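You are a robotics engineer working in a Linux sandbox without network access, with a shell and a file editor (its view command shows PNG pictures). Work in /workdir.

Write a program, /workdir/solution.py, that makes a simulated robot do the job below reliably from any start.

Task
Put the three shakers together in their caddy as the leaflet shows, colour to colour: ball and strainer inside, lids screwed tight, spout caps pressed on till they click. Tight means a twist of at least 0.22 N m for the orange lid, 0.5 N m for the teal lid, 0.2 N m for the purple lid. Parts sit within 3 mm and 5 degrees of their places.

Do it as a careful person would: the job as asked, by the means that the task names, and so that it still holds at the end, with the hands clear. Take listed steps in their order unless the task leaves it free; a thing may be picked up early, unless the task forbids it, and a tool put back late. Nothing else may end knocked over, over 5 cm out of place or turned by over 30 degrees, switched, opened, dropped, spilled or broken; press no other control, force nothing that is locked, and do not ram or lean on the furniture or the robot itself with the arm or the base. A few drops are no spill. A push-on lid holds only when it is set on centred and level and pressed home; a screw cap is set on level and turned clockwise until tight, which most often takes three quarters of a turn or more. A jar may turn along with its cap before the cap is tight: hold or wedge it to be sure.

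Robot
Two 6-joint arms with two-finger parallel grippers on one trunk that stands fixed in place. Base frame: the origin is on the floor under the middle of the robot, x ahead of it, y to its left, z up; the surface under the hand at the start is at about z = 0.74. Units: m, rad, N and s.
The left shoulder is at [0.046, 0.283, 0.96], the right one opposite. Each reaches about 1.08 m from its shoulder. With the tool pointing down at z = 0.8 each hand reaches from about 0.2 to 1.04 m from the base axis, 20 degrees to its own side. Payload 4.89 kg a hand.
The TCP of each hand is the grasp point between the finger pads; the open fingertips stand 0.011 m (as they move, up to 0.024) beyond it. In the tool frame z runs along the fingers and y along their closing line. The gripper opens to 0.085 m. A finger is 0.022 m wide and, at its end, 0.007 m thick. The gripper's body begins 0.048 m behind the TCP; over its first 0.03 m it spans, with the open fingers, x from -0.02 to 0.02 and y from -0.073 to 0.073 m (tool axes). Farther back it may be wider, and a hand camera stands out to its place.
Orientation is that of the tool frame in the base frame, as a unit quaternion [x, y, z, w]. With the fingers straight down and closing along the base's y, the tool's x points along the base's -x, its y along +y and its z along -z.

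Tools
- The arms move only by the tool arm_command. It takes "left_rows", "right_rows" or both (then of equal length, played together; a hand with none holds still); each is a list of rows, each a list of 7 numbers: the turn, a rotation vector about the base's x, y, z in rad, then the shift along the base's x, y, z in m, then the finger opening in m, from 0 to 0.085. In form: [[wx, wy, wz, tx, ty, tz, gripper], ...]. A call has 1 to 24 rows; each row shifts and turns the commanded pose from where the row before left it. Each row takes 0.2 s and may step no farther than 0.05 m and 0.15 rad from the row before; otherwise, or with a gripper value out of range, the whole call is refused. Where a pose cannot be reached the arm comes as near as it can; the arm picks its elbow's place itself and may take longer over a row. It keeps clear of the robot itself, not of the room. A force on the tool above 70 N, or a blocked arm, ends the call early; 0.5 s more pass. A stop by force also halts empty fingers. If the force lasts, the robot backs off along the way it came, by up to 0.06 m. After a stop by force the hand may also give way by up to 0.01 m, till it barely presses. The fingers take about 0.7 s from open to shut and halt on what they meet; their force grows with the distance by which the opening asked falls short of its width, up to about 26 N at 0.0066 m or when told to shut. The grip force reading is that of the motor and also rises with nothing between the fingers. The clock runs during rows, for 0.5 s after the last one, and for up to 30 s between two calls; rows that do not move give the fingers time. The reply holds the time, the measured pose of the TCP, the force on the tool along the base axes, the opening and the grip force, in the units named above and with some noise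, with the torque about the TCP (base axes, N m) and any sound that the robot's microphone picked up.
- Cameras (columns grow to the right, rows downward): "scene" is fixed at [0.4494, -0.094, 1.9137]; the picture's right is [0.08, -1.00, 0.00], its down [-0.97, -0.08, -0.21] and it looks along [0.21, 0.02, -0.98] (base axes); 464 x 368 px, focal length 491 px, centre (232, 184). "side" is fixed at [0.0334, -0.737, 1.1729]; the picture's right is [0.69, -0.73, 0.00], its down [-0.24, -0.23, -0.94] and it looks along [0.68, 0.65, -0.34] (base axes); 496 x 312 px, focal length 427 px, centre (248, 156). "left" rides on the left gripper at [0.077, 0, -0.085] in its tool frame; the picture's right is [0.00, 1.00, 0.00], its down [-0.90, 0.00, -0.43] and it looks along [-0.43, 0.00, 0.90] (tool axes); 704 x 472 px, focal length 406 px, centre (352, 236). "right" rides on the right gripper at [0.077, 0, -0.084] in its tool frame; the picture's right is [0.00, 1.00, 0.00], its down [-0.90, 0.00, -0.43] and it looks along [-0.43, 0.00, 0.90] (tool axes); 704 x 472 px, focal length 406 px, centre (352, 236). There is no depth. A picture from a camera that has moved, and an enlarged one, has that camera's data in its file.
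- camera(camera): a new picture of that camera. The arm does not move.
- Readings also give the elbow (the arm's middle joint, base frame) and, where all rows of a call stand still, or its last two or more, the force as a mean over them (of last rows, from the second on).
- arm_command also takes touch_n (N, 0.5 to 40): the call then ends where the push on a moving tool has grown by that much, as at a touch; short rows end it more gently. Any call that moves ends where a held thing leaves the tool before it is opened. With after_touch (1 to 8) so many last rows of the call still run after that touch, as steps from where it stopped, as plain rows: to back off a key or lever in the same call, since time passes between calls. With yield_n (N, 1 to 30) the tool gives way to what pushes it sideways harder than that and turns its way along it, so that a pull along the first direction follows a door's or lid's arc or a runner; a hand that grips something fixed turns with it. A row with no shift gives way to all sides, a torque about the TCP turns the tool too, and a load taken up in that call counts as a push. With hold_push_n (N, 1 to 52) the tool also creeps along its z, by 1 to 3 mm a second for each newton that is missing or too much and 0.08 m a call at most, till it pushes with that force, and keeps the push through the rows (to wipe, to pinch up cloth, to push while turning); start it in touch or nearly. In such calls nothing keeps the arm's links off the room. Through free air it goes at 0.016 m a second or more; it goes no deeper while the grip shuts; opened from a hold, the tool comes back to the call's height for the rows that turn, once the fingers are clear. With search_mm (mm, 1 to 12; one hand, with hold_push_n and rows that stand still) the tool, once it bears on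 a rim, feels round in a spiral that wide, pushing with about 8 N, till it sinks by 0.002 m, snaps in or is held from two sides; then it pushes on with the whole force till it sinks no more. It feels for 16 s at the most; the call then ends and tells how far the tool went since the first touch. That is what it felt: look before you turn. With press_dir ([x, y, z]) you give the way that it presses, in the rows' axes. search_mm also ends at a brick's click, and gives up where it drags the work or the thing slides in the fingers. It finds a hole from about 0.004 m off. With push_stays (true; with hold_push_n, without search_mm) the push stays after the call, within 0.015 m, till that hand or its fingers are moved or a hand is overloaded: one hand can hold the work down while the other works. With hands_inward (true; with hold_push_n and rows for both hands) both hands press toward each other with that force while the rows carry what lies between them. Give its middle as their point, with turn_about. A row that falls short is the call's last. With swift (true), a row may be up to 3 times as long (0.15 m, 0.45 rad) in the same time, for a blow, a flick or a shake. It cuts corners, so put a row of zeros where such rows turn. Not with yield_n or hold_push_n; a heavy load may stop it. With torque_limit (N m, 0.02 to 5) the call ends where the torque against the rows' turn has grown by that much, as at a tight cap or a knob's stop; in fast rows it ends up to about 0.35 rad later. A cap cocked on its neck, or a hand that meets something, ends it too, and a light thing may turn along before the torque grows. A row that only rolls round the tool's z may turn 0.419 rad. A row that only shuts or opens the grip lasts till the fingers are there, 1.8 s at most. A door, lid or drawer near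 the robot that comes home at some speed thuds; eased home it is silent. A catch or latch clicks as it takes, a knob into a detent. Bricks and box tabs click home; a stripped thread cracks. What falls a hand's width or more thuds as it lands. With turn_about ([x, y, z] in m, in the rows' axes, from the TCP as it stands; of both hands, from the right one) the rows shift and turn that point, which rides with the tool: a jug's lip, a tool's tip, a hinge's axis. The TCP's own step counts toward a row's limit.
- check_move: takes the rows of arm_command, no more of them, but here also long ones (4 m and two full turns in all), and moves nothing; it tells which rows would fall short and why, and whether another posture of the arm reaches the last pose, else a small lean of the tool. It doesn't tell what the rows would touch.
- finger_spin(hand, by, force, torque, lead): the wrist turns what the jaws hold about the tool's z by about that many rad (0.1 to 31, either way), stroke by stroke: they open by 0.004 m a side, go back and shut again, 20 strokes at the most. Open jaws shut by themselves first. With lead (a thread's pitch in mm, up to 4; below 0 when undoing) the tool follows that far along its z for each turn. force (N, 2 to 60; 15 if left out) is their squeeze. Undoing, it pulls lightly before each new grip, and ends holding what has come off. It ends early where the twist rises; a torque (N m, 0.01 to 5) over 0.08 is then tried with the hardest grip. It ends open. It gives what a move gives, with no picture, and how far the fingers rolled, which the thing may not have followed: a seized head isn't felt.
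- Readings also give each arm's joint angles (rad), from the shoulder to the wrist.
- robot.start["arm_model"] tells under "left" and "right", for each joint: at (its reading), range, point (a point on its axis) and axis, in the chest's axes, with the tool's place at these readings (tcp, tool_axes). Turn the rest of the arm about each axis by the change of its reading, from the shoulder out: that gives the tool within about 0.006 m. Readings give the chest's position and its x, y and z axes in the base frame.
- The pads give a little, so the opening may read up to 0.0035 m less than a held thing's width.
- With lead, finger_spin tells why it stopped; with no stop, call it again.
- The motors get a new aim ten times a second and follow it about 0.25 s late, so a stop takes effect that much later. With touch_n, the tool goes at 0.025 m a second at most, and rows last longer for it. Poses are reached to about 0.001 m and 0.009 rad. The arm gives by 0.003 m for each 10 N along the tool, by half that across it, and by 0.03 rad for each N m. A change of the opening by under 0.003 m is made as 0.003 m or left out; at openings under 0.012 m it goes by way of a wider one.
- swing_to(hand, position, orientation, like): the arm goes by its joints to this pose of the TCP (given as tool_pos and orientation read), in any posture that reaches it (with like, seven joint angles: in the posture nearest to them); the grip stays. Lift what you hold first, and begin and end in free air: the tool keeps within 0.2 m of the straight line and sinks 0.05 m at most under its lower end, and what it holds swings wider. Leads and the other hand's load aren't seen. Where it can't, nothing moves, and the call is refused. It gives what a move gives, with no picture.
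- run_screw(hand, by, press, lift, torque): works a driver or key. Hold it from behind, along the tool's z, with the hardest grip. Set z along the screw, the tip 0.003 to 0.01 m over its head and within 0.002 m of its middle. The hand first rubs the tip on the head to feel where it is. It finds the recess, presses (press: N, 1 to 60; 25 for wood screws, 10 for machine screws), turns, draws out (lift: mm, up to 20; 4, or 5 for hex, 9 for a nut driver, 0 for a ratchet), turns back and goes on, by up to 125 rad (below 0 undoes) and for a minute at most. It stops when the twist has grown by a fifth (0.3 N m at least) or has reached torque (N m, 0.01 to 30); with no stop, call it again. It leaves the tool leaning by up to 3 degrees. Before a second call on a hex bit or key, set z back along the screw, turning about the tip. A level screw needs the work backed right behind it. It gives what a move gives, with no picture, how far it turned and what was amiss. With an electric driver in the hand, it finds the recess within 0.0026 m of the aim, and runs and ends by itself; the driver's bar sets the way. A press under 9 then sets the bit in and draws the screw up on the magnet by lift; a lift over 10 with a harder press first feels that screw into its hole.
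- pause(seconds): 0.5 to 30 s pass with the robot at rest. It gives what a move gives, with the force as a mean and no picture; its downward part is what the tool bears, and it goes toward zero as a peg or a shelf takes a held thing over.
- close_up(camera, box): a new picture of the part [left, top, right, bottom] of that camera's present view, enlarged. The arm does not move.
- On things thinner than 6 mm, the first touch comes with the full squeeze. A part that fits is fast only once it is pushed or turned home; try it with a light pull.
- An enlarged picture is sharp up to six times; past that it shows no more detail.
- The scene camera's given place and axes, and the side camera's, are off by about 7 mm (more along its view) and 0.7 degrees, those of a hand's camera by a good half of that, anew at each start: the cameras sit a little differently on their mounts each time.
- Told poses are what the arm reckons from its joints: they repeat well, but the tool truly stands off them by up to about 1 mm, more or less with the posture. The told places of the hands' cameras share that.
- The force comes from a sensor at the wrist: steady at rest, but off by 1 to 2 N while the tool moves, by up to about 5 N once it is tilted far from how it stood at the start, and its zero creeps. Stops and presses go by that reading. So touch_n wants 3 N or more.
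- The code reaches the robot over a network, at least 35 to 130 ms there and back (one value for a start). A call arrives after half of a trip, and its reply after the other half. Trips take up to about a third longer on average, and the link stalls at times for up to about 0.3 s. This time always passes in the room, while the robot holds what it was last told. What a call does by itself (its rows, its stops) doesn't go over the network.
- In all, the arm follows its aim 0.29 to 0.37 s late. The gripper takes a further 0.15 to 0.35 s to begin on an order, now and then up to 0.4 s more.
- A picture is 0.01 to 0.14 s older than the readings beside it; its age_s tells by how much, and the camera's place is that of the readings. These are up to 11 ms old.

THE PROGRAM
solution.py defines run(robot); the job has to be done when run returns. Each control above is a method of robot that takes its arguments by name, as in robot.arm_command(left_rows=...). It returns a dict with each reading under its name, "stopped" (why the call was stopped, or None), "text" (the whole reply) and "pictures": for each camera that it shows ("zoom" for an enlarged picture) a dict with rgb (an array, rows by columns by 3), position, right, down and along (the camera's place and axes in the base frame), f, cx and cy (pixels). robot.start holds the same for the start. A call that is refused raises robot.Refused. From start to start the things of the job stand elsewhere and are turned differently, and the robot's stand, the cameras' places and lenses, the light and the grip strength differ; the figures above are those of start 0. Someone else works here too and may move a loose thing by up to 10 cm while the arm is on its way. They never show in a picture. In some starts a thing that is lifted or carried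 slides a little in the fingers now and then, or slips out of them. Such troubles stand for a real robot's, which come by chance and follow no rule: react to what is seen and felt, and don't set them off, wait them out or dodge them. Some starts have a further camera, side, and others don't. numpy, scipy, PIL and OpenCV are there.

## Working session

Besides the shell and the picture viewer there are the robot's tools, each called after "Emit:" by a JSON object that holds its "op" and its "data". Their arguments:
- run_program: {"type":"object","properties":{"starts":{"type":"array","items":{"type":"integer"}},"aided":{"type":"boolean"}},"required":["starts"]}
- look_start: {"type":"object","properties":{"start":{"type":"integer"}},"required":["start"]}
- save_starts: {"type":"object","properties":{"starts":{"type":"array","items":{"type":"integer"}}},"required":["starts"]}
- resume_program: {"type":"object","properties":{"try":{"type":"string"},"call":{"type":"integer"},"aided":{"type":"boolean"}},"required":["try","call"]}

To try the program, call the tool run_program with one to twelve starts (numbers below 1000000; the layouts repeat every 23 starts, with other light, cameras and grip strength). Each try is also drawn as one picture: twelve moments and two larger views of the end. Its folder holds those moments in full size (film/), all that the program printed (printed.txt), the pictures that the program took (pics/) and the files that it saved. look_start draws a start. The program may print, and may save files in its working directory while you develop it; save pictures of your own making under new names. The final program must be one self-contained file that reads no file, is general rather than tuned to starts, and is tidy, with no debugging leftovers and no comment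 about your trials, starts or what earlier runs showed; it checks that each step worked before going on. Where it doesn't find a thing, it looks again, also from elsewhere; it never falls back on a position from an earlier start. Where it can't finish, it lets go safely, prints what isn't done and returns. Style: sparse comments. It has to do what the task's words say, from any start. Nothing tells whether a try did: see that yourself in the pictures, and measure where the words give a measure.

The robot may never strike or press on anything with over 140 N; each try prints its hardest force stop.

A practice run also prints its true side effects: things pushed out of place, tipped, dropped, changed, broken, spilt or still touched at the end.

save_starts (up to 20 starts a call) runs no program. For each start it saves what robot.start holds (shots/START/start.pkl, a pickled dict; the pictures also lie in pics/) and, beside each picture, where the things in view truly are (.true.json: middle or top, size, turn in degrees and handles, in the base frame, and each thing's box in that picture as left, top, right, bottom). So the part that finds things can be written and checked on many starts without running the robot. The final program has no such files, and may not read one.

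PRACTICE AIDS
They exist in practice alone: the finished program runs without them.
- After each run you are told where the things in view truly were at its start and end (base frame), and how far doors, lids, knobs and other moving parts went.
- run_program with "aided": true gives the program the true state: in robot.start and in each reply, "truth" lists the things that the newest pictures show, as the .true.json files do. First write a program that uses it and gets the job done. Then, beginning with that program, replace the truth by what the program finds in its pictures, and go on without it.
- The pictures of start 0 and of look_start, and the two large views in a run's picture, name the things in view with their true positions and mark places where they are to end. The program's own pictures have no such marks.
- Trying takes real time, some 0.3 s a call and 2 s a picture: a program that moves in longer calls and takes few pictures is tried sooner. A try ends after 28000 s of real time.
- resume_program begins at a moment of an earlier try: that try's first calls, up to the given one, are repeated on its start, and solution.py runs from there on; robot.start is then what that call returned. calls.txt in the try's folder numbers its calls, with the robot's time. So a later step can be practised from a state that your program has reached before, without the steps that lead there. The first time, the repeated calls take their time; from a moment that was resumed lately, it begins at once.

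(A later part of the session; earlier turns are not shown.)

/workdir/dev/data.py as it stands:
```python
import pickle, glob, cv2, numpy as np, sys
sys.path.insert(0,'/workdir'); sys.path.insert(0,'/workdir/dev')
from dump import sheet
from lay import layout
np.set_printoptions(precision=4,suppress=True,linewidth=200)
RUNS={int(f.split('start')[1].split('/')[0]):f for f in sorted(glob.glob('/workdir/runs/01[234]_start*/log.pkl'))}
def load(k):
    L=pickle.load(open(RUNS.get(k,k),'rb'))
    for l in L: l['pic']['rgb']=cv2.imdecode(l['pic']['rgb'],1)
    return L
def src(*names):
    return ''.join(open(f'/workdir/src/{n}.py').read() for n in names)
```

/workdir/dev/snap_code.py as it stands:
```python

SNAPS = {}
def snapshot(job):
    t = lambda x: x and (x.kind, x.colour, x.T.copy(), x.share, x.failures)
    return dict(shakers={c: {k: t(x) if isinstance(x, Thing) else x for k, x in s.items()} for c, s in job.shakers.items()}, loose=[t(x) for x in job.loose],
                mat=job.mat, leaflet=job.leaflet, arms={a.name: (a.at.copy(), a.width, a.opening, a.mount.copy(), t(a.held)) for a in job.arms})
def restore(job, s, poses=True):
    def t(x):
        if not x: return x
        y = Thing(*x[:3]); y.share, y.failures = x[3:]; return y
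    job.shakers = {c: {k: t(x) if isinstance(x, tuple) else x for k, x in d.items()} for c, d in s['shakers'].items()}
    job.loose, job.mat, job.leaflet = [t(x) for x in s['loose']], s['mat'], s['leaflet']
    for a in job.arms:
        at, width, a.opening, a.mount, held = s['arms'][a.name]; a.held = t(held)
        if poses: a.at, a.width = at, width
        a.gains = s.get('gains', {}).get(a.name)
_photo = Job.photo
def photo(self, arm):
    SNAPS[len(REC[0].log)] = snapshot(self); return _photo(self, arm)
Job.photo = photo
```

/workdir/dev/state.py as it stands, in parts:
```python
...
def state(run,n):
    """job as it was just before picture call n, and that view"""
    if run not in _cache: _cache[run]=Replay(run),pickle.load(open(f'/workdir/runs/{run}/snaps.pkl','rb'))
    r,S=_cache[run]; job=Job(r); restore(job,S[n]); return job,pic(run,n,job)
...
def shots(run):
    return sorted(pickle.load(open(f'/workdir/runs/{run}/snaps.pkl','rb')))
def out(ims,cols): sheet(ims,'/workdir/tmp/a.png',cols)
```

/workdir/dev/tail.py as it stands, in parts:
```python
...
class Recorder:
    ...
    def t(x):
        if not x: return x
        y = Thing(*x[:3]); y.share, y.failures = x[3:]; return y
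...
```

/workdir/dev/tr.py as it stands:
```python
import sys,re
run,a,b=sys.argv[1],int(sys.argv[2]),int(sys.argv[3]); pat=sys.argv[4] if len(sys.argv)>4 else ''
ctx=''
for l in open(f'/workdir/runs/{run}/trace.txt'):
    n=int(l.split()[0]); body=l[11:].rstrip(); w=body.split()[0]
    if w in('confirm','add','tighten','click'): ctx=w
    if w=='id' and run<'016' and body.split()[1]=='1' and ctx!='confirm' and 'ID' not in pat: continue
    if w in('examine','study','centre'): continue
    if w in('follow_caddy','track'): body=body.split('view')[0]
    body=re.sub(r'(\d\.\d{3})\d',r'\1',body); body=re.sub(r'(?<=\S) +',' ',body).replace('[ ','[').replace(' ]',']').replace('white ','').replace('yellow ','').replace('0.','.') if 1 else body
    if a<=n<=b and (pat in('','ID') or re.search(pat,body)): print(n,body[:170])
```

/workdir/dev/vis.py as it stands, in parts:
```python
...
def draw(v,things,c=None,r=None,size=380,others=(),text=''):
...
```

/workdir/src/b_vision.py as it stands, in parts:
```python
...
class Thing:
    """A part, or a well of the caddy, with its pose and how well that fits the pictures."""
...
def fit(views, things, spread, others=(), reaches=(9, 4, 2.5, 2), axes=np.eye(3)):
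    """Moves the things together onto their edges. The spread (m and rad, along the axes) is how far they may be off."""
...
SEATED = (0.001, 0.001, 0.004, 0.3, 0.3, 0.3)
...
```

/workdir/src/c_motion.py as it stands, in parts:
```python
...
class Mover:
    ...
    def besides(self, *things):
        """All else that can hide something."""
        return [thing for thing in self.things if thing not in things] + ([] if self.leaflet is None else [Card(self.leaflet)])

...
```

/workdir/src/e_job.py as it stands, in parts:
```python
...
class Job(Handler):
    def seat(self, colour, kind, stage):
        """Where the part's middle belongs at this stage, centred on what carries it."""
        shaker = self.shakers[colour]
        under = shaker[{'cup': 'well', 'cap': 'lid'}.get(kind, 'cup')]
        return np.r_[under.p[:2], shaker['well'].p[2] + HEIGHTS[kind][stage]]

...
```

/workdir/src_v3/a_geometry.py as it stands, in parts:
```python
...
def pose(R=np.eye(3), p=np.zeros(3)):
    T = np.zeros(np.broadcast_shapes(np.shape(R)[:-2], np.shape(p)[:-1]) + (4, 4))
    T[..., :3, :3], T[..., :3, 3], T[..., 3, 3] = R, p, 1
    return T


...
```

Emit:
{"op": "run_program", "data": {"starts": [241,249,236,240,269,270,271,273,275,262,253,258]}}

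```text
start 241: the program ran to its end; ended at 1026 s after 564 calls; force stops 0; side effects: none; picture: runs/023_start241/film.png
truly, at the start (base frame, m): shaker caddy middle [0.695, -0.02, 0.766], turned -90.0 degrees; orange shaker cup middle [0.734, 0.261, 0.803], turned 83.0 degrees; mixing ball middle [0.6, -0.396, 0.763], turned -45.0 degrees; white strainer middle [0.568, 0.08, 0.757], turned 24.0 degrees; teal shaker cup middle [0.788, 0.344, 0.803], turned 93.0 degrees; mixing ball middle [0.616, -0.174, 0.763], turned 104.0 degrees; white strainer middle [0.664, 0.355, 0.759], turned -142.0 degrees; purple shaker cup middle [0.738, 0.494, 0.795], turned 176.0 degrees; mixing ball middle [0.806, -0.119, 0.763], turned 52.0 degrees; white strainer middle [0.576, 0.155, 0.759], turned 178.0 degrees; orange lid middle [0.826, -0.453, 0.768], turned -127.0 degrees; orange spout cap middle [0.61, -0.106, 0.757], turned 69.0 degrees; teal lid middle [0.788, -0.225, 0.77], turned -90.0 degrees; teal spout cap middle [0.556, -0.227, 0.753], turned 81.0 degrees; purple lid middle [0.681, -0.527, 0.762], turned -72.0 degrees; purple spout cap middle [0.448, -0.187, 0.749], turned 53.0 degrees
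truly, at the end (base frame, m): shaker caddy middle [0.696, -0.02, 0.766], turned -90.0 degrees; orange shaker cup middle [0.697, 0.075, 0.809], turned -80.0 degrees; mixing ball middle [0.701, 0.08, 0.773], turned 163.0 degrees; white strainer middle [0.697, 0.075, 0.867], turned -99.0 degrees; teal shaker cup middle [0.696, -0.02, 0.809], turned -79.0 degrees; mixing ball middle [0.697, -0.109, 0.773], turned -46.0 degrees; white strainer middle [0.696, -0.019, 0.867], turned 69.0 degrees; purple shaker cup middle [0.696, -0.116, 0.809], turned 29.0 degrees; mixing ball middle [0.699, -0.014, 0.773], turned -147.0 degrees; white strainer middle [0.696, -0.116, 0.867], turned 56.0 degrees; orange lid middle [0.697, 0.075, 0.874], turned -87.0 degrees; orange spout cap middle [0.697, 0.075, 0.893], turned 33.0 degrees; teal lid middle [0.696, -0.02, 0.875], turned -97.0 degrees; teal spout cap middle [0.696, -0.02, 0.893], turned 47.0 degrees; purple lid middle [0.696, -0.116, 0.874], turned -26.0 degrees; purple spout cap middle [0.696, -0.116, 0.893], turned 19.0 degrees
orange shaker: done, lid tight at 0.70 N m
teal shaker: done, lid tight at 0.90 N m
purple shaker: done, lid tight at 0.64 N m
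[sim 1026 s, calls 565, pictures 122, real 1466 s, cpu 82 s]

start 249: the program ran to its end; ended at 1013 s after 549 calls; force stops 0; side effects: none; picture: runs/023_start249/film.png
truly, at the start (base frame, m): shaker caddy middle [0.695, -0.12, 0.766], turned -90.0 degrees; orange shaker cup middle [0.582, 0.287, 0.803], turned 150.0 degrees; mixing ball middle [0.751, -0.299, 0.763], turned 145.0 degrees; white strainer middle [0.761, 0.372, 0.751], turned -103.0 degrees; teal shaker cup middle [0.751, 0.275, 0.803], turned 77.0 degrees; mixing ball middle [0.561, -0.252, 0.755], turned -72.0 degrees; white strainer middle [0.862, 0.184, 0.755], turned 14.0 degrees; purple shaker cup middle [0.784, -0.124, 0.803], turned 172.0 degrees; mixing ball middle [0.584, -0.374, 0.763], turned -113.0 degrees; white strainer middle [0.577, 0.113, 0.759], turned -153.0 degrees; orange lid middle [0.642, -0.564, 0.768], turned 81.0 degrees; orange spout cap middle [0.448, -0.249, 0.749], turned -140.0 degrees; teal lid middle [0.762, -0.386, 0.77], turned 6.0 degrees; teal spout cap middle [0.603, -0.14, 0.757], turned -175.0 degrees; purple lid middle [0.848, -0.56, 0.767], turned -162.0 degrees; purple spout cap middle [0.609, -0.202, 0.757], turned 45.0 degrees
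truly, at the end (base frame, m): shaker caddy middle [0.695, -0.121, 0.766], turned -90.0 degrees; orange shaker cup middle [0.696, -0.025, 0.809], turned 21.0 degrees; mixing ball middle [0.697, -0.216, 0.773], turned 10.0 degrees; white strainer middle [0.696, -0.121, 0.867], turned 110.0 degrees; teal shaker cup middle [0.697, -0.121, 0.809], turned -118.0 degrees; mixing ball middle [0.69, -0.024, 0.773], turned 131.0 degrees; white strainer middle [0.696, -0.214, 0.867], turned 50.0 degrees; purple shaker cup middle [0.696, -0.215, 0.809], turned -23.0 degrees; mixing ball middle [0.698, -0.121, 0.773], turned 95.0 degrees; white strainer middle [0.696, -0.025, 0.867], turned 94.0 degrees; orange lid middle [0.696, -0.025, 0.874], turned 125.0 degrees; orange spout cap middle [0.696, -0.025, 0.893], turned -168.0 degrees; teal lid middle [0.697, -0.121, 0.875], turned 37.0 degrees; teal spout cap middle [0.697, -0.121, 0.893], turned -144.0 degrees; purple lid middle [0.696, -0.215, 0.874], turned -148.0 degrees; purple spout cap middle [0.696, -0.215, 0.893], turned 10.0 degrees
orange shaker: done, lid tight at 0.73 N m
teal shaker: done, lid tight at 0.88 N m
purple shaker: done, lid tight at 0.67 N m
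[sim 1012 s, calls 550, pictures 118, real 1510 s, cpu 82 s]

start 236: the program ran to its end; ended at 1132 s after 635 calls; force stops 0; side effects: none; picture: runs/023_start236/film.png
truly, at the start (base frame, m): shaker caddy middle [0.595, -0.02, 0.766], turned -90.0 degrees; orange shaker cup middle [0.771, 0.238, 0.799], turned 9.0 degrees; mixing ball middle [0.622, -0.205, 0.763], turned -173.0 degrees; white strainer middle [0.614, 0.415, 0.758], turned -55.0 degrees; teal shaker cup middle [0.841, 0.259, 0.795], turned -65.0 degrees; mixing ball middle [0.511, -0.163, 0.763], turned -62.0 degrees; white strainer middle [0.466, 0.224, 0.757], turned 90.0 degrees; purple shaker cup middle [0.693, 0.072, 0.803], turned 83.0 degrees; mixing ball middle [0.613, -0.468, 0.755], turned -66.0 degrees; white strainer middle [0.652, 0.234, 0.759], turned -96.0 degrees; orange lid middle [0.677, -0.339, 0.77], turned -141.0 degrees; orange spout cap middle [0.43, -0.198, 0.749], turned -142.0 degrees; teal lid middle [0.804, -0.48, 0.762], turned -65.0 degrees; teal spout cap middle [0.532, -0.468, 0.753], turned 174.0 degrees; purple lid middle [0.882, -0.359, 0.762], turned 84.0 degrees; purple spout cap middle [0.754, -0.301, 0.754], turned -97.0 degrees
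truly, at the end (base frame, m): shaker caddy middle [0.596, -0.02, 0.766], turned -90.0 degrees; orange shaker cup middle [0.596, 0.076, 0.809], turned -81.0 degrees; mixing ball middle [0.59, -0.117, 0.773], turned 33.0 degrees; white strainer middle [0.596, 0.076, 0.867], turned -150.0 degrees; teal shaker cup middle [0.595, -0.019, 0.809], turned -179.0 degrees; mixing ball middle [0.592, -0.023, 0.773], turned 128.0 degrees; white strainer middle [0.595, -0.02, 0.867], turned 23.0 degrees; purple shaker cup middle [0.595, -0.114, 0.809], turned 16.0 degrees; mixing ball middle [0.601, 0.079, 0.773], turned -71.0 degrees; white strainer middle [0.595, -0.114, 0.867], turned -166.0 degrees; orange lid middle [0.596, 0.076, 0.874], turned -60.0 degrees; orange spout cap middle [0.596, 0.076, 0.893], turned -171.0 degrees; teal lid middle [0.595, -0.019, 0.875], turned 33.0 degrees; teal spout cap middle [0.595, -0.019, 0.893], turned -126.0 degrees; purple lid middle [0.595, -0.114, 0.874], turned 169.0 degrees; purple spout cap middle [0.595, -0.114, 0.893], turned -114.0 degrees
orange shaker: done, lid tight at 0.65 N m
teal shaker: done, lid tight at 0.89 N m
purple shaker: done, lid tight at 0.66 N m
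[sim 1132 s, calls 636, pictures 149, real 1592 s, cpu 100 s]

start 240: the program ran to its end; ended at 1073 s after 584 calls; force stops 0; side effects: none; picture: runs/023_start240/film.png
truly, at the start (base frame, m): shaker caddy middle [0.595, -0.17, 0.766], turned -90.0 degrees; orange shaker cup middle [0.391, -0.029, 0.766], turned 89.0 degrees; mixing ball middle [0.611, -0.489, 0.767], turned -179.0 degrees; white strainer middle [0.677, 0.137, 0.759], turned 41.0 degrees; teal shaker cup middle [0.595, 0.022, 0.803], turned 132.0 degrees; mixing ball middle [0.48, -0.201, 0.763], turned 105.0 degrees; white strainer middle [0.676, 0.266, 0.758], turned 79.0 degrees; purple shaker cup middle [0.688, -0.018, 0.803], turned 88.0 degrees; mixing ball middle [0.755, -0.613, 0.755], turned 64.0 degrees; white strainer middle [0.492, 0.133, 0.759], turned 102.0 degrees; orange lid middle [0.46, -0.374, 0.768], turned 6.0 degrees; orange spout cap middle [0.466, -0.598, 0.753], turned 75.0 degrees; teal lid middle [0.456, -0.461, 0.767], turned -80.0 degrees; teal spout cap middle [0.666, -0.257, 0.757], turned 21.0 degrees; purple lid middle [0.644, -0.625, 0.767], turned 141.0 degrees; purple spout cap middle [0.51, -0.648, 0.749], turned -176.0 degrees
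truly, at the end (base frame, m): shaker caddy middle [0.596, -0.17, 0.766], turned -90.0 degrees; orange shaker cup middle [0.597, -0.075, 0.809], turned 137.0 degrees; mixing ball middle [0.6, -0.271, 0.773], turned 44.0 degrees; white strainer middle [0.597, -0.266, 0.867], turned -71.0 degrees; teal shaker cup middle [0.596, -0.17, 0.809], turned 15.0 degrees; mixing ball middle [0.596, -0.078, 0.773], turned -71.0 degrees; white strainer middle [0.597, -0.075, 0.867], turned -46.0 degrees; purple shaker cup middle [0.597, -0.265, 0.809], turned 8.0 degrees; mixing ball middle [0.598, -0.163, 0.773], turned -55.0 degrees; white strainer middle [0.596, -0.17, 0.867], turned -15.0 degrees; orange lid middle [0.597, -0.075, 0.874], turned 3.0 degrees; orange spout cap middle [0.597, -0.075, 0.893], turned 55.0 degrees; teal lid middle [0.596, -0.17, 0.875], turned -12.0 degrees; teal spout cap middle [0.596, -0.17, 0.893], turned -118.0 degrees; purple lid middle [0.597, -0.265, 0.874], turned -170.0 degrees; purple spout cap middle [0.597, -0.265, 0.893], turned -144.0 degrees
orange shaker: done, lid tight at 0.71 N m
teal shaker: done, lid tight at 0.88 N m
purple shaker: done, lid tight at 0.63 N m
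[sim 1073 s, calls 585, pictures 124, real 1532 s, cpu 88 s]

start 269: the program ran to its end; ended at 984 s after 535 calls; force stops 0; side effects: none; picture: runs/023_start269/film.png
truly, at the start (base frame, m): shaker caddy middle [0.645, -0.12, 0.766], turned -90.0 degrees; orange shaker cup middle [0.663, 0.399, 0.795], turned -31.0 degrees; mixing ball middle [0.622, -0.513, 0.763], turned -94.0 degrees; white strainer middle [0.538, -0.167, 0.759], turned 110.0 degrees; teal shaker cup middle [0.873, 0.174, 0.795], turned -52.0 degrees; mixing ball middle [0.678, -0.592, 0.755], turned 80.0 degrees; white strainer middle [0.567, 0.24, 0.759], turned -6.0 degrees; purple shaker cup middle [0.64, 0.08, 0.803], turned 92.0 degrees; mixing ball middle [0.753, -0.532, 0.763], turned -139.0 degrees; white strainer middle [0.512, 0.113, 0.756], turned 89.0 degrees; orange lid middle [0.807, -0.441, 0.768], turned -97.0 degrees; orange spout cap middle [0.732, -0.405, 0.757], turned 11.0 degrees; teal lid middle [0.716, -0.464, 0.77], turned 179.0 degrees; teal spout cap middle [0.531, -0.506, 0.757], turned 76.0 degrees; purple lid middle [0.505, -0.365, 0.767], turned 53.0 degrees; purple spout cap middle [0.559, -0.094, 0.757], turned 145.0 degrees
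truly, at the end (base frame, m): shaker caddy middle [0.646, -0.12, 0.766], turned -90.0 degrees; orange shaker cup middle [0.646, -0.025, 0.809], turned -175.0 degrees; mixing ball middle [0.649, -0.208, 0.773], turned 91.0 degrees; white strainer middle [0.646, -0.025, 0.867], turned -68.0 degrees; teal shaker cup middle [0.647, -0.12, 0.809], turned 144.0 degrees; mixing ball middle [0.648, -0.026, 0.773], turned -54.0 degrees; white strainer middle [0.646, -0.215, 0.867], turned -133.0 degrees; purple shaker cup middle [0.646, -0.214, 0.809], turned -12.0 degrees; mixing ball middle [0.647, -0.12, 0.773], turned 92.0 degrees; white strainer middle [0.647, -0.12, 0.867], turned -22.0 degrees; orange lid middle [0.646, -0.025, 0.874], turned -75.0 degrees; orange spout cap middle [0.646, -0.025, 0.893], turned 9.0 degrees; teal lid middle [0.647, -0.12, 0.875], turned -171.0 degrees; teal spout cap middle [0.647, -0.12, 0.893], turned 82.0 degrees; purple lid middle [0.646, -0.214, 0.874], turned 107.0 degrees; purple spout cap middle [0.646, -0.214, 0.893], turned 115.0 degrees
orange shaker: done, lid tight at 0.88 N m
teal shaker: done, lid tight at 0.88 N m
purple shaker: done, lid tight at 0.61 N m
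[sim 984 s, calls 536, pictures 115, real 1416 s, cpu 80 s]

start 270: the program ran to its end; ended at 1482 s after 822 calls; force stops 0; side effects: none; picture: runs/023_start270/film.png
truly, at the start (base frame, m): shaker caddy middle [0.595, -0.07, 0.766], turned -90.0 degrees; orange shaker cup middle [0.822, 0.233, 0.766], turned 96.0 degrees; mixing ball middle [0.487, -0.073, 0.763], turned -22.0 degrees; white strainer middle [0.481, 0.017, 0.759], turned -29.0 degrees; teal shaker cup middle [0.732, 0.291, 0.803], turned 163.0 degrees; mixing ball middle [0.76, -0.472, 0.755], turned -25.0 degrees; white strainer middle [0.331, 0.05, 0.751], turned -109.0 degrees; purple shaker cup middle [0.658, 0.147, 0.803], turned 54.0 degrees; mixing ball middle [0.454, -0.27, 0.755], turned -174.0 degrees; white strainer middle [0.686, 0.426, 0.751], turned 48.0 degrees; orange lid middle [0.682, -0.363, 0.77], turned 75.0 degrees; orange spout cap middle [0.384, -0.431, 0.749], turned 158.0 degrees; teal lid middle [0.403, -0.186, 0.762], turned -29.0 degrees; teal spout cap middle [0.466, -0.468, 0.754], turned 157.0 degrees; purple lid middle [0.822, -0.392, 0.762], turned -100.0 degrees; purple spout cap middle [0.695, -0.453, 0.757], turned 77.0 degrees
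truly, at the end (base frame, m): shaker caddy middle [0.597, -0.07, 0.766], turned -91.0 degrees; orange shaker cup middle [0.599, 0.025, 0.809], turned -68.0 degrees; mixing ball middle [0.597, 0.021, 0.773], turned -157.0 degrees; white strainer middle [0.597, -0.07, 0.867], turned -151.0 degrees; teal shaker cup middle [0.597, -0.069, 0.809], turned -16.0 degrees; mixing ball middle [0.6, -0.17, 0.773], turned 177.0 degrees; white strainer middle [0.596, -0.167, 0.867], turned 151.0 degrees; purple shaker cup middle [0.597, -0.166, 0.809], turned -69.0 degrees; mixing ball middle [0.603, -0.071, 0.773], turned 12.0 degrees; white strainer middle [0.599, 0.025, 0.867], turned -51.0 degrees; orange lid middle [0.599, 0.025, 0.874], turned 134.0 degrees; orange spout cap middle [0.599, 0.025, 0.893], turned 163.0 degrees; teal lid middle [0.597, -0.069, 0.875], turned -45.0 degrees; teal spout cap middle [0.597, -0.069, 0.893], turned 141.0 degrees; purple lid middle [0.597, -0.166, 0.874], turned -79.0 degrees; purple spout cap middle [0.597, -0.166, 0.893], turned 82.0 degrees
the fingers missed the white strainer
the white strainer is not where it was
the orange cap does not sit in its place
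the orange cap has not clicked
orange shaker: not done: cap, click
teal shaker: done, lid tight at 0.90 N m
purple shaker: done, lid tight at 0.65 N m
[sim 1482 s, calls 823, pictures 212, real 1921 s, cpu 154 s]

start 271: the program ran to its end; ended at 1088 s after 603 calls; force stops 0; side effects: none; picture: runs/023_start271/film.png
truly, at the start (base frame, m): shaker caddy middle [0.645, -0.02, 0.766], turned -90.0 degrees; orange shaker cup middle [0.445, 0.188, 0.766], turned 90.0 degrees; mixing ball middle [0.505, -0.29, 0.755], turned 135.0 degrees; white strainer middle [0.548, 0.223, 0.759], turned -93.0 degrees; teal shaker cup middle [0.874, 0.294, 0.766], turned 94.0 degrees; mixing ball middle [0.545, -0.168, 0.763], turned -2.0 degrees; white strainer middle [0.706, 0.328, 0.759], turned 159.0 degrees; purple shaker cup middle [0.743, -0.114, 0.803], turned -60.0 degrees; mixing ball middle [0.544, -0.37, 0.763], turned -150.0 degrees; white strainer middle [0.547, 0.409, 0.759], turned -126.0 degrees; orange lid middle [0.657, -0.537, 0.762], turned -43.0 degrees; orange spout cap middle [0.806, -0.272, 0.753], turned 124.0 degrees; teal lid middle [0.751, -0.408, 0.77], turned 50.0 degrees; teal spout cap middle [0.599, -0.404, 0.757], turned -62.0 degrees; purple lid middle [0.714, -0.282, 0.77], turned 97.0 degrees; purple spout cap middle [0.435, -0.441, 0.749], turned 101.0 degrees
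truly, at the end (base frame, m): shaker caddy middle [0.647, -0.019, 0.766], turned -90.0 degrees; orange shaker cup middle [0.646, 0.077, 0.809], turned -110.0 degrees; mixing ball middle [0.651, 0.081, 0.773], turned -27.0 degrees; white strainer middle [0.647, -0.018, 0.867], turned 146.0 degrees; teal shaker cup middle [0.647, -0.018, 0.809], turned 70.0 degrees; mixing ball middle [0.649, -0.107, 0.773], turned 177.0 degrees; white strainer middle [0.646, 0.076, 0.867], turned 20.0 degrees; purple shaker cup middle [0.647, -0.113, 0.809], turned 135.0 degrees; mixing ball middle [0.65, -0.012, 0.773], turned 52.0 degrees; white strainer middle [0.647, -0.112, 0.867], turned 89.0 degrees; orange lid middle [0.646, 0.077, 0.874], turned -7.0 degrees; orange spout cap middle [0.646, 0.077, 0.893], turned 116.0 degrees; teal lid middle [0.647, -0.018, 0.875], turned 90.0 degrees; teal spout cap middle [0.647, -0.018, 0.893], turned -66.0 degrees; purple lid middle [0.647, -0.113, 0.874], turned 86.0 degrees; purple spout cap middle [0.647, -0.113, 0.893], turned 106.0 degrees
orange shaker: done, lid tight at 0.68 N m
teal shaker: done, lid tight at 0.92 N m
purple shaker: done, lid tight at 0.85 N m
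[sim 1088 s, calls 604, pictures 126, real 1618 s, cpu 91 s]

start 273: the program ran to its end; ended at 1089 s after 620 calls; force stops 0; side effects: none; picture: runs/023_start273/film.png
truly, at the start (base frame, m): shaker caddy middle [0.595, -0.17, 0.766], turned -90.0 degrees; orange shaker cup middle [0.517, 0.072, 0.803], turned -149.0 degrees; mixing ball middle [0.589, -0.351, 0.763], turned 37.0 degrees; white strainer middle [0.77, 0.113, 0.751], turned 23.0 degrees; teal shaker cup middle [0.613, 0.341, 0.795], turned -125.0 degrees; mixing ball middle [0.699, -0.23, 0.763], turned 131.0 degrees; white strainer middle [0.468, -0.181, 0.757], turned 30.0 degrees; purple shaker cup middle [0.422, -0.017, 0.795], turned 73.0 degrees; mixing ball middle [0.598, -0.465, 0.768], turned -26.0 degrees; white strainer middle [0.514, 0.209, 0.759], turned -4.0 degrees; orange lid middle [0.744, -0.555, 0.77], turned -143.0 degrees; orange spout cap middle [0.366, -0.41, 0.749], turned 18.0 degrees; teal lid middle [0.45, -0.379, 0.767], turned -83.0 degrees; teal spout cap middle [0.699, -0.315, 0.757], turned -150.0 degrees; purple lid middle [0.691, -0.398, 0.77], turned 84.0 degrees; purple spout cap middle [0.489, -0.25, 0.757], turned 80.0 degrees
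truly, at the end (base frame, m): shaker caddy middle [0.595, -0.17, 0.766], turned -90.0 degrees; orange shaker cup middle [0.597, -0.075, 0.809], turned 1.0 degrees; mixing ball middle [0.594, -0.171, 0.773], turned -161.0 degrees; white strainer middle [0.597, -0.172, 0.867], turned -108.0 degrees; teal shaker cup middle [0.596, -0.171, 0.809], turned 95.0 degrees; mixing ball middle [0.593, -0.259, 0.773], turned -75.0 degrees; purple shaker cup middle [0.596, -0.265, 0.809], turned 3.0 degrees; mixing ball middle [0.597, -0.069, 0.773], turned -156.0 degrees; white strainer middle [0.596, -0.265, 0.867], turned -111.0 degrees; orange lid middle [0.597, -0.075, 0.874], turned -105.0 degrees; orange spout cap middle [0.597, -0.075, 0.893], turned 26.0 degrees; teal lid middle [0.596, -0.171, 0.875], turned -86.0 degrees; teal spout cap middle [0.596, -0.171, 0.893], turned -170.0 degrees; purple lid middle [0.596, -0.265, 0.874], turned 117.0 degrees; purple spout cap middle [0.596, -0.265, 0.893], turned 64.0 degrees; ball rest middle [0.598, -0.466, 0.752], turned -90.0 degrees
the left arm stopped in row 10 (left hand): the held thing left the tool; the commanded pose is now the measured one
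the left arm stopped in row 5 (left hand): the held thing left the tool; the commanded pose is now the measured one
the fingers missed the white strainer
orange shaker: done, lid tight at 0.62 N m
teal shaker: done, lid tight at 0.90 N m
purple shaker: done, lid tight at 0.65 N m
[sim 1089 s, calls 621, pictures 139, real 1484 s, cpu 100 s]

start 275: the program ran to its end; ended at 999 s after 565 calls; force stops 0; side effects: none; picture: runs/023_start275/film.png
truly, at the start (base frame, m): shaker caddy middle [0.595, -0.12, 0.766], turned -90.0 degrees; orange shaker cup middle [0.814, 0.2, 0.795], turned -115.0 degrees; mixing ball middle [0.46, -0.441, 0.755], turned 116.0 degrees; white strainer middle [0.516, 0.074, 0.759], turned -177.0 degrees; teal shaker cup middle [0.691, 0.307, 0.803], turned -36.0 degrees; mixing ball middle [0.456, -0.34, 0.755], turned 28.0 degrees; white strainer middle [0.461, 0.174, 0.756], turned -12.0 degrees; purple shaker cup middle [0.506, 0.36, 0.795], turned -74.0 degrees; mixing ball middle [0.601, -0.568, 0.755], turned 103.0 degrees; white strainer middle [0.631, 0.413, 0.751], turned -96.0 degrees; orange lid middle [0.709, -0.578, 0.767], turned 97.0 degrees; orange spout cap middle [0.649, -0.347, 0.757], turned 161.0 degrees; teal lid middle [0.803, -0.42, 0.762], turned -102.0 degrees; teal spout cap middle [0.508, -0.529, 0.757], turned 35.0 degrees; purple lid middle [0.505, -0.182, 0.77], turned -81.0 degrees; purple spout cap middle [0.394, -0.215, 0.749], turned -53.0 degrees
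truly, at the end (base frame, m): shaker caddy middle [0.595, -0.12, 0.766], turned -90.0 degrees; orange shaker cup middle [0.596, -0.024, 0.809], turned 90.0 degrees; mixing ball middle [0.596, -0.215, 0.773], turned -33.0 degrees; white strainer middle [0.596, -0.121, 0.867], turned 75.0 degrees; teal shaker cup middle [0.597, -0.12, 0.809], turned -174.0 degrees; mixing ball middle [0.598, -0.03, 0.773], turned -121.0 degrees; white strainer middle [0.596, -0.025, 0.867], turned -129.0 degrees; purple shaker cup middle [0.596, -0.216, 0.809], turned 111.0 degrees; mixing ball middle [0.601, -0.125, 0.773], turned 46.0 degrees; white strainer middle [0.595, -0.216, 0.867], turned 120.0 degrees; orange lid middle [0.596, -0.024, 0.874], turned 149.0 degrees; orange spout cap middle [0.596, -0.024, 0.893], turned 152.0 degrees; teal lid middle [0.597, -0.12, 0.875], turned -117.0 degrees; teal spout cap middle [0.597, -0.12, 0.893], turned 45.0 degrees; purple lid middle [0.596, -0.216, 0.874], turned -74.0 degrees; purple spout cap middle [0.596, -0.216, 0.893], turned -87.0 degrees
the teal lid has moved
orange shaker: done, lid tight at 0.83 N m
teal shaker: done, lid tight at 0.89 N m
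purple shaker: done, lid tight at 0.70 N m
[sim 999 s, calls 566, pictures 128, real 1498 s, cpu 82 s]

start 262: the program ran to its end; ended at 1072 s after 603 calls; force stops 0; side effects: none; picture: runs/023_start262/film.png
truly, at the start (base frame, m): shaker caddy middle [0.595, 0.03, 0.766], turned -90.0 degrees; orange shaker cup middle [0.508, 0.536, 0.795], turned 48.0 degrees; mixing ball middle [0.44, -0.15, 0.755], turned -44.0 degrees; white strainer middle [0.863, 0.396, 0.751], turned 28.0 degrees; teal shaker cup middle [0.813, 0.511, 0.795], turned -56.0 degrees; mixing ball middle [0.495, 0.06, 0.763], turned -160.0 degrees; white strainer middle [0.598, 0.257, 0.759], turned 150.0 degrees; purple shaker cup middle [0.84, 0.292, 0.766], turned -86.0 degrees; mixing ball middle [0.741, -0.098, 0.763], turned 129.0 degrees; white strainer middle [0.506, 0.251, 0.759], turned 175.0 degrees; orange lid middle [0.683, -0.412, 0.768], turned 26.0 degrees; orange spout cap middle [0.572, -0.451, 0.749], turned -65.0 degrees; teal lid middle [0.722, -0.264, 0.77], turned 110.0 degrees; teal spout cap middle [0.714, -0.04, 0.757], turned 117.0 degrees; purple lid middle [0.451, -0.074, 0.767], turned 92.0 degrees; purple spout cap middle [0.647, -0.321, 0.757], turned 94.0 degrees
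truly, at the end (base frame, m): shaker caddy middle [0.596, 0.029, 0.766], turned -90.0 degrees; orange shaker cup middle [0.597, 0.125, 0.809], turned -80.0 degrees; mixing ball middle [0.593, 0.121, 0.773], turned 154.0 degrees; white strainer middle [0.597, -0.067, 0.867], turned -88.0 degrees; teal shaker cup middle [0.597, 0.03, 0.809], turned 103.0 degrees; mixing ball middle [0.594, -0.066, 0.773], turned 119.0 degrees; white strainer middle [0.598, 0.125, 0.867], turned 50.0 degrees; purple shaker cup middle [0.596, -0.067, 0.809], turned 77.0 degrees; mixing ball middle [0.598, 0.024, 0.773], turned -48.0 degrees; white strainer middle [0.597, 0.031, 0.867], turned 31.0 degrees; orange lid middle [0.597, 0.125, 0.874], turned 57.0 degrees; orange spout cap middle [0.597, 0.125, 0.893], turned -66.0 degrees; teal lid middle [0.597, 0.03, 0.875], turned 116.0 degrees; teal spout cap middle [0.597, 0.03, 0.893], turned 71.0 degrees; purple lid middle [0.596, -0.067, 0.874], turned 115.0 degrees; purple spout cap middle [0.596, -0.067, 0.893], turned 81.0 degrees
orange shaker: done, lid tight at 0.66 N m
teal shaker: done, lid tight at 0.88 N m
purple shaker: done, lid tight at 0.62 N m
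[sim 1072 s, calls 604, pictures 125, real 1512 s, cpu 90 s]

start 253: the program ran to its end; ended at 967 s after 532 calls; force stops 0; side effects: none; picture: runs/023_start253/film.png
truly, at the start (base frame, m): shaker caddy middle [0.745, -0.02, 0.766], turned -90.0 degrees; orange shaker cup middle [0.482, 0.203, 0.795], turned 119.0 degrees; mixing ball middle [0.835, -0.497, 0.755], turned 114.0 degrees; white strainer middle [0.637, -0.037, 0.759], turned 31.0 degrees; teal shaker cup middle [0.786, 0.51, 0.795], turned -52.0 degrees; mixing ball middle [0.817, -0.291, 0.763], turned -113.0 degrees; white strainer middle [0.632, 0.363, 0.759], turned 97.0 degrees; purple shaker cup middle [0.795, 0.199, 0.803], turned 39.0 degrees; mixing ball middle [0.608, -0.406, 0.755], turned -179.0 degrees; white strainer middle [0.631, 0.16, 0.759], turned 94.0 degrees; orange lid middle [0.878, -0.419, 0.77], turned -23.0 degrees; orange spout cap middle [0.7, -0.436, 0.757], turned -141.0 degrees; teal lid middle [0.92, -0.329, 0.767], turned -15.0 degrees; teal spout cap middle [0.576, -0.279, 0.749], turned 180.0 degrees; purple lid middle [0.605, -0.188, 0.767], turned 39.0 degrees; purple spout cap middle [0.827, -0.029, 0.757], turned -156.0 degrees
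truly, at the end (base frame, m): shaker caddy middle [0.746, -0.021, 0.766], turned -90.0 degrees; orange shaker cup middle [0.748, 0.074, 0.809], turned -35.0 degrees; mixing ball middle [0.746, -0.022, 0.773], turned -51.0 degrees; white strainer middle [0.747, 0.074, 0.867], turned -151.0 degrees; teal shaker cup middle [0.746, -0.022, 0.809], turned 114.0 degrees; mixing ball middle [0.747, -0.114, 0.773], turned 96.0 degrees; white strainer middle [0.746, -0.022, 0.867], turned -44.0 degrees; purple shaker cup middle [0.746, -0.115, 0.809], turned -76.0 degrees; mixing ball middle [0.742, 0.076, 0.773], turned 33.0 degrees; white strainer middle [0.746, -0.115, 0.867], turned 6.0 degrees; orange lid middle [0.748, 0.074, 0.874], turned 10.0 degrees; orange spout cap middle [0.748, 0.074, 0.893], turned -142.0 degrees; teal lid middle [0.746, -0.022, 0.875], turned 13.0 degrees; teal spout cap middle [0.746, -0.022, 0.893], turned 162.0 degrees; purple lid middle [0.746, -0.115, 0.874], turned 54.0 degrees; purple spout cap middle [0.746, -0.115, 0.893], turned 80.0 degrees
orange shaker: done, lid tight at 0.90 N m
teal shaker: done, lid tight at 0.92 N m
purple shaker: done, lid tight at 0.84 N m
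[sim 967 s, calls 533, pictures 116, real 1384 s, cpu 86 s]

start 258: the program ran to its end; ended at 1051 s after 578 calls; force stops 0; side effects: none; picture: runs/023_start258/film.png
truly, at the start (base frame, m): shaker caddy middle [0.695, 0.03, 0.766], turned -90.0 degrees; orange shaker cup middle [0.496, 0.122, 0.766], turned 89.0 degrees; mixing ball middle [0.55, -0.139, 0.755], turned 172.0 degrees; white strainer middle [0.486, 0.208, 0.751], turned 21.0 degrees; teal shaker cup middle [0.789, 0.445, 0.803], turned -90.0 degrees; mixing ball middle [0.728, -0.119, 0.763], turned -17.0 degrees; white strainer middle [0.648, 0.25, 0.759], turned -23.0 degrees; purple shaker cup middle [0.712, 0.444, 0.803], turned 13.0 degrees; mixing ball middle [0.839, -0.331, 0.763], turned -99.0 degrees; white strainer middle [0.752, 0.359, 0.759], turned -74.0 degrees; orange lid middle [0.673, -0.415, 0.768], turned 75.0 degrees; orange spout cap middle [0.838, -0.437, 0.749], turned 153.0 degrees; teal lid middle [0.788, -0.175, 0.77], turned -90.0 degrees; teal spout cap middle [0.565, -0.309, 0.753], turned -163.0 degrees; purple lid middle [0.764, -0.322, 0.77], turned -178.0 degrees; purple spout cap middle [0.564, -0.354, 0.753], turned -61.0 degrees
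truly, at the end (base frame, m): shaker caddy middle [0.696, 0.029, 0.766], turned -90.0 degrees; orange shaker cup middle [0.698, 0.124, 0.809], turned 150.0 degrees; mixing ball middle [0.698, 0.117, 0.773], turned 5.0 degrees; white strainer middle [0.698, 0.123, 0.867], turned -100.0 degrees; teal shaker cup middle [0.697, 0.03, 0.809], turned 104.0 degrees; mixing ball middle [0.696, -0.071, 0.773], turned 85.0 degrees; white strainer middle [0.696, 0.029, 0.867], turned -139.0 degrees; purple shaker cup middle [0.697, -0.065, 0.809], turned -133.0 degrees; mixing ball middle [0.703, 0.029, 0.773], turned 106.0 degrees; white strainer middle [0.697, -0.065, 0.867], turned 142.0 degrees; orange lid middle [0.698, 0.124, 0.874], turned 81.0 degrees; orange spout cap middle [0.698, 0.124, 0.893], turned 156.0 degrees; teal lid middle [0.697, 0.03, 0.875], turned -88.0 degrees; teal spout cap middle [0.697, 0.03, 0.893], turned -180.0 degrees; purple lid middle [0.697, -0.065, 0.874], turned -151.0 degrees; purple spout cap middle [0.697, -0.065, 0.893], turned -108.0 degrees
orange shaker: done, lid tight at 0.74 N m
teal shaker: done, lid tight at 0.90 N m
purple shaker: done, lid tight at 0.77 N m
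[sim 1051 s, calls 579, pictures 122, real 1493 s, cpu 86 s]
```

```bash
cd /workdir; python dev/tr.py 023_start273 150 300 | cut -c1-150; echo; python dev/tr.py 023_start270 540 830 | cut -c1-150 | head -120
```

```text
152      forget <orange cup [.340 .145 .794] tilt .0 sh .75>
153    aim left orange
155        -> <orange cup [.625 -.091 .869] tilt .8 sh .81>
155      track 
155        -> True
155      -> True
155    lower left orange
157         STOP stopped in row 14 (left hand): the force on the tool changed by as much as was asked; the commanded pose now l
157      -> True
159    confirm left orange cup
162      id 1 <orange cup [.595 -.074 .809] tilt .2 sh .63> lead 25
162      -> True
162    -> True
162  add ball [orange, teal, purple]
162    pick right <ball [.597 -.466 .769] tilt .0 sh .77>
167        id 2 <ball [.597 -.465 .768] tilt .0 sh .80> lead 27
167        = <ball [.597 -.465 .768] tilt .0 sh .80>
173      forget <ball [.597 -.465 .768] tilt .0 sh .80>
174    aim right orange
176        -> <ball [.630 -.074 .908] tilt .3 sh .75>
176      track 
176        -> True
176      -> True
176    lower right orange
178      -> True
179       HEARD : thud
180    confirm right orange ball
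183      -> True
183    -> True
183  add ball [teal, purple]
183    pick right <ball [.588 -.351 .763] tilt .0 sh .74>
187        id 2 <ball [.588 -.351 .763] tilt .0 sh .65> lead 15
187        = <ball [.588 -.351 .763] tilt .0 sh .65>
193      forget <ball [.588 -.351 .763] tilt .0 sh .65>
194    aim right teal
196        -> <ball [.630 -.169 .908] tilt 1.1 sh .70>
196      track 
196        -> True
196      -> True
196    lower right teal
198      -> True
199       HEARD : thud
200    confirm right teal ball
203      -> True
203    -> True
203  add ball [purple]
203    pick right <ball [.703 -.233 .758] tilt .0 sh .69>
207        id 2 <ball [.698 -.230 .763] tilt .0 sh .73> lead 22
207        = <ball [.698 -.230 .763] tilt .0 sh .73>
213      forget <ball [.698 -.230 .763] tilt .0 sh .73>
214    aim right purple
216        -> <ball [.629 -.265 .908] tilt .4 sh .82>
216      track 
216        -> True
216      -> True
216    lower right purple
218      -> True
219       HEARD : thud
220    confirm right purple ball
223      -> True
223    -> True
223  add strainer [orange, teal, purple]
223    pick left <strainer [.768 .112 .752] tilt 1.4 sh .81>
228        id 2 <strainer [.770 .113 .751] tilt .9 sh .79> lead 87
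228        = <strainer [.770 .113 .751] tilt .9 sh .79>
236      !!! the fingers missed the strainer
236  add strainer [orange, teal, purple]
236    pick left <strainer [.514 .209 .757] tilt 1.7 sh .88>
241        forget <strainer [.770 .113 .751] tilt .0 sh .79>
241        id 2 <strainer [.514 .209 .759] tilt .8 sh .83> lead 100
241        = <strainer [.514 .209 .759] tilt .8 sh .83>
247      forget <strainer [.514 .209 .759] tilt .0 sh .83>
248    aim left purple
250        -> <strainer [.628 -.256 .904] tilt .5 sh .67>
250      track 
250        -> True
250      -> True
250    lower left purple
252         STOP stopped in row 7 (left hand): the force on the tool changed by as much as was asked; the commanded pose now li
252      -> True
254    confirm left purple strainer
257      id 1 <strainer [.593 -.265 .867] tilt 1.8 sh .69> lead 37
257      -> True
257    -> True
257  add strainer [orange, teal]
257    pick left <strainer [.816 .092 .750] tilt .7 sh .80>
261        id 2 <strainer [.817 .090 .750] tilt .9 sh .84> lead 97
261        = <strainer [.817 .090 .750] tilt .9 sh .84>
267      forget <strainer [.817 .091 .751] tilt .0 sh .84>
268    aim left teal
270        -> <strainer [.629 -.17 .905] tilt 1.3 sh .71>
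270      track 
270        -> True
270      -> True
270    lower left teal
272         STOP stopped in row 7 (left hand): the force on the tool changed by as much as was asked; the commanded pose now li
272      -> True
274    confirm left teal strainer
277      id 1 <strainer [.594 -.170 .867] tilt 1.5 sh .78> lead 50
277      -> True
277    -> True
277  add strainer [orange]
277    pick right <strainer [.468 -.180 .760] tilt 19.4 sh .85>
282        id 2 <strainer [.467 -.181 .757] tilt 19.0 sh .82> lead 60
282        = <strainer [.467 -.181 .757] tilt 19.0 sh .82>
288      forget <strainer [.467 -.181 .757] tilt 19.1 sh .82>
289    aim right orange
291        -> <strainer [.630 -.075 .905] tilt .8 sh .68>
291      track 
291        -> True
291      -> True
291    lower right orange
293         STOP stopped in row 7 (right hand): the force on the tool changed by as much as was asked; the commanded pose now l
293      -> True
295    confirm right orange strainer
298      id 1 <strainer [.595 -.075 .868] tilt 1.6 sh .69> lead 37
298      -> True
298    -> True
298  add lid [orange, teal, purple]
298    pick right <orange lid [.744 -.555 .769] tilt .4 sh .78>

567      -> .900
574      -> T[.595 -.069 .878] z[. . -1.] y[. 1. .]
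574  add cap [orange, teal, purple]
574    pick right <purple cap [.694 -.453 .756] tilt .0 sh .80>
580        id 2 <purple cap [.694 -.453 .756] tilt 1.0 sh .85> lead 13
580        = <purple cap [.694 -.453 .756] tilt 1.0 sh .85>
586      forget <purple cap [.694 -.453 .756] tilt .0 sh .85>
587    aim right purple
589        -> <purple cap [.629 -.166 .936] tilt .4 sh .75>
589      track 
589        -> True
589      -> True
589    lower right purple
591         STOP stopped in row 8 (right hand): the force on the tool changed by as much as was asked; the commanded pose now l
591      -> True
591    press right 24
595         HEARD : snap
598    confirm right purple cap
601      id 1 <purple cap [.595 -.166 .892] tilt 1.1 sh .62> lead 6
601      -> True
601    -> True
601  add cap [orange, teal]
601    pick right <orange cap [.383 -.431 .748] tilt 2.1 sh .79>
605        id 2 <orange cap [.384 -.431 .749] tilt .7 sh .87> lead 15
605        = <orange cap [.384 -.431 .749] tilt .7 sh .87>
611      forget <orange cap [.384 -.431 .749] tilt .0 sh .87>
612    aim right orange
614        -> <orange cap [.631 .025 .936] tilt .2 sh .76>
614      track 
614        -> True
614      -> True
614    lower right orange
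616         STOP stopped in row 8 (right hand): the force on the tool changed by as much as was asked; the commanded pose now l
616      -> True
616    press right 24
620         HEARD : snap
623    confirm right orange cap
626      id 1 <orange cap [.598 .024 .892] tilt 2.6 sh .28> lead -3
628      id 2 <orange cap [.597 .024 .892] tilt 1.5 sh .42> lead 0
630      id 3 <orange cap [.598 .024 .893] tilt 3.5 sh .43> lead 0
630      -> False
630    !!! the orange cap does not sit in its place
630  add cap [orange, teal]
630    confirm right orange cap
632      id 1 <orange cap [.598 .024 .893] tilt 4.6 sh .26> lead -4
634      id 2 <orange cap [.597 .024 .892] tilt .6 sh .45> lead 1
636      id 3 <orange cap [.598 .025 .892] tilt 1.4 sh .47> lead 2
636      -> False
636    confirm right teal cap
638      id 1 <teal cap [.595 -.069 .895] tilt 14.0 sh .14> lead -7
640      id 2 <teal cap [.595 -.070 .885] tilt 22.7 sh .37> lead -1
642      id 3 <teal cap [.595 -.070 .885] tilt 23.7 sh .38> lead -1
642      -> False
762    pick right <teal cap [.466 -.467 .753] tilt 25.5 sh .69>
766        id 2 <teal cap [.466 -.467 .752] tilt 27.2 sh .71> lead 25
766        = <teal cap [.466 -.467 .752] tilt 27.2 sh .71>
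772      forget <teal cap [.466 -.467 .752] tilt 27.5 sh .71>
773    aim right teal
775        -> <teal cap [.625 -.086 .937] tilt .1 sh .70>
775      track 
775        -> True
775      -> True
775    lower right teal
777         STOP stopped in row 8 (right hand): the force on the tool changed by as much as was asked; the commanded pose now l
777      -> True
777    press right 24
781         HEARD : snap
784    confirm right teal cap
787      id 1 <teal cap [.596 -.069 .892] tilt .9 sh .61> lead 6
787      -> True
787    -> True
787  add cap [orange]
787    confirm right orange cap
789      id 1 <orange cap [.598 .024 .893] tilt 5.1 sh .30> lead -3
791      id 2 <orange cap [.598 .024 .892] tilt 4.2 sh .48> lead 3
793      id 3 <orange cap [.598 .024 .892] tilt 3.6 sh .48> lead 3
793      -> False
793    -> False
793  add cap [orange]
793    confirm right orange cap
795      id 1 <orange cap [.598 .024 .893] tilt 4.4 sh .38> lead -0
797      id 2 <orange cap [.598 .024 .893] tilt 4.3 sh .53> lead 5
797      -> True
797    -> True
797  click orange
800       STOP stopped in row 10 (right hand): the force on the tool changed by as much as was asked; the commanded pose now
800    press right 32
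814    confirm right orange cap
817      id 1 <orange cap [.598 .025 .892] tilt .9 sh .28> lead -3
819      id 2 <orange cap [.598 .024 .893] tilt 4.2 sh .47> lead 3
821      id 3 <orange cap [.598 .025 .893] tilt 3.4 sh .44> lead 1
821      -> False
821    !!! the orange cap has not clicked
```

View /workdir/runs/023_start273/film.png

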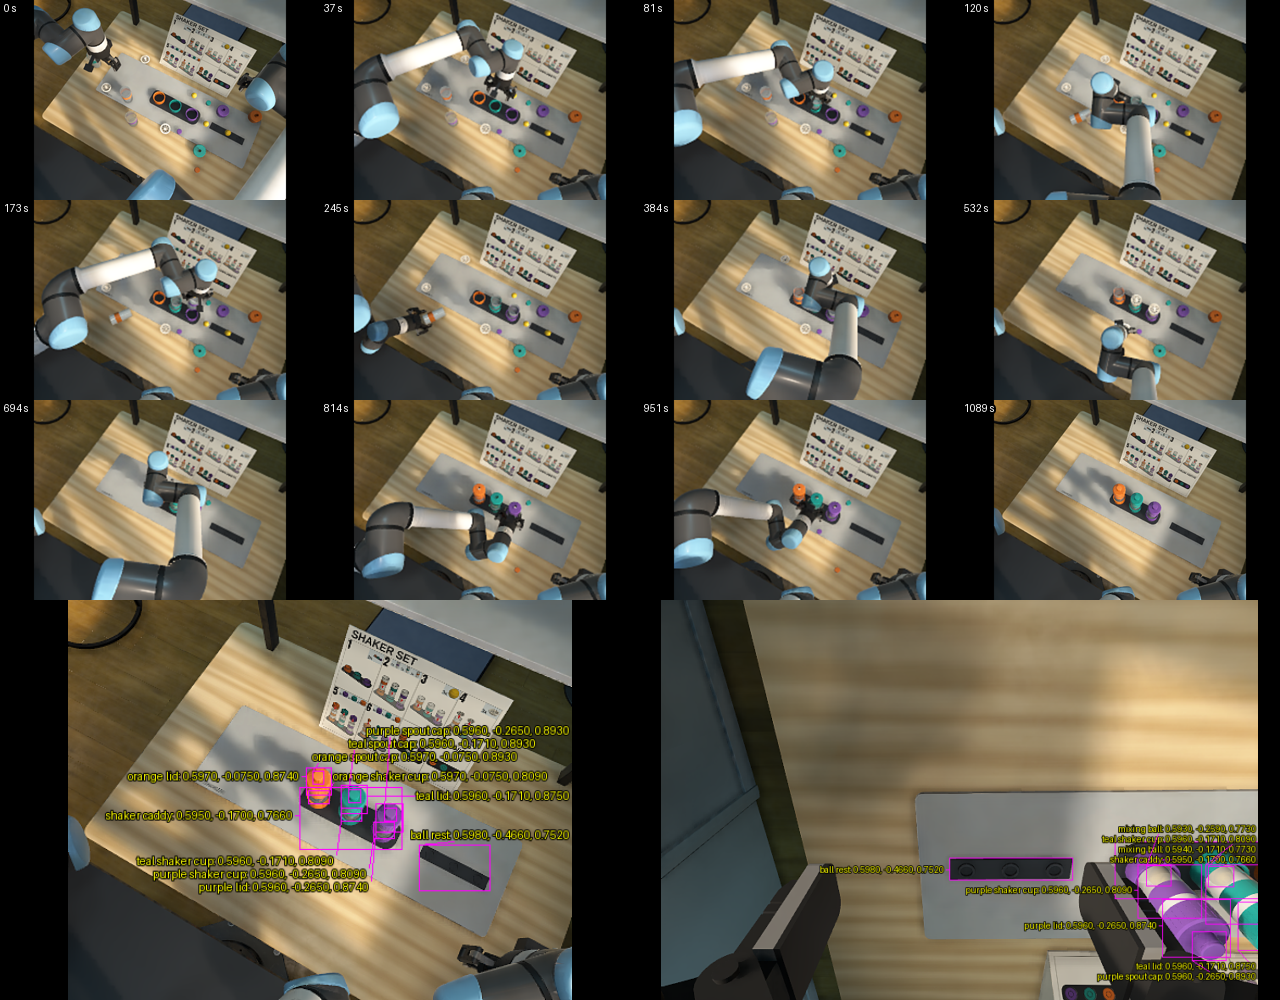

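```bash
cd /workdir; cat > tmp/t9.py <<'E'
import sys; sys.path.insert(0,'/workdir/dev')
from state import *
ims=[]
run='023_start273'
for n in [298]+[k for k in shots(run) if 309<=k<=313]:
    job,v=state(run,n); ims.append(draw(v,[],job.seat('orange','strainer',2),.05,text=f'273 {n}'))
ims=ims[:2]
run='023_start270'
for n in (601,626,628,630,787,797):
    job,v=state(run,n); c={601:'purple',787:'teal'}.get(n,'orange'); p=job.seat(c,'cap',2); t=Thing('cap',c,pose(p=p))
    fit([v],[t],SEATED,job.besides())
    ims.append(draw(v,[t],p,.03,others=job.besides(),text=f'270 {n} {t.share:.2f}'))
out(ims,4)
E
python tmp/t9.py
```

```text
(no output)
```

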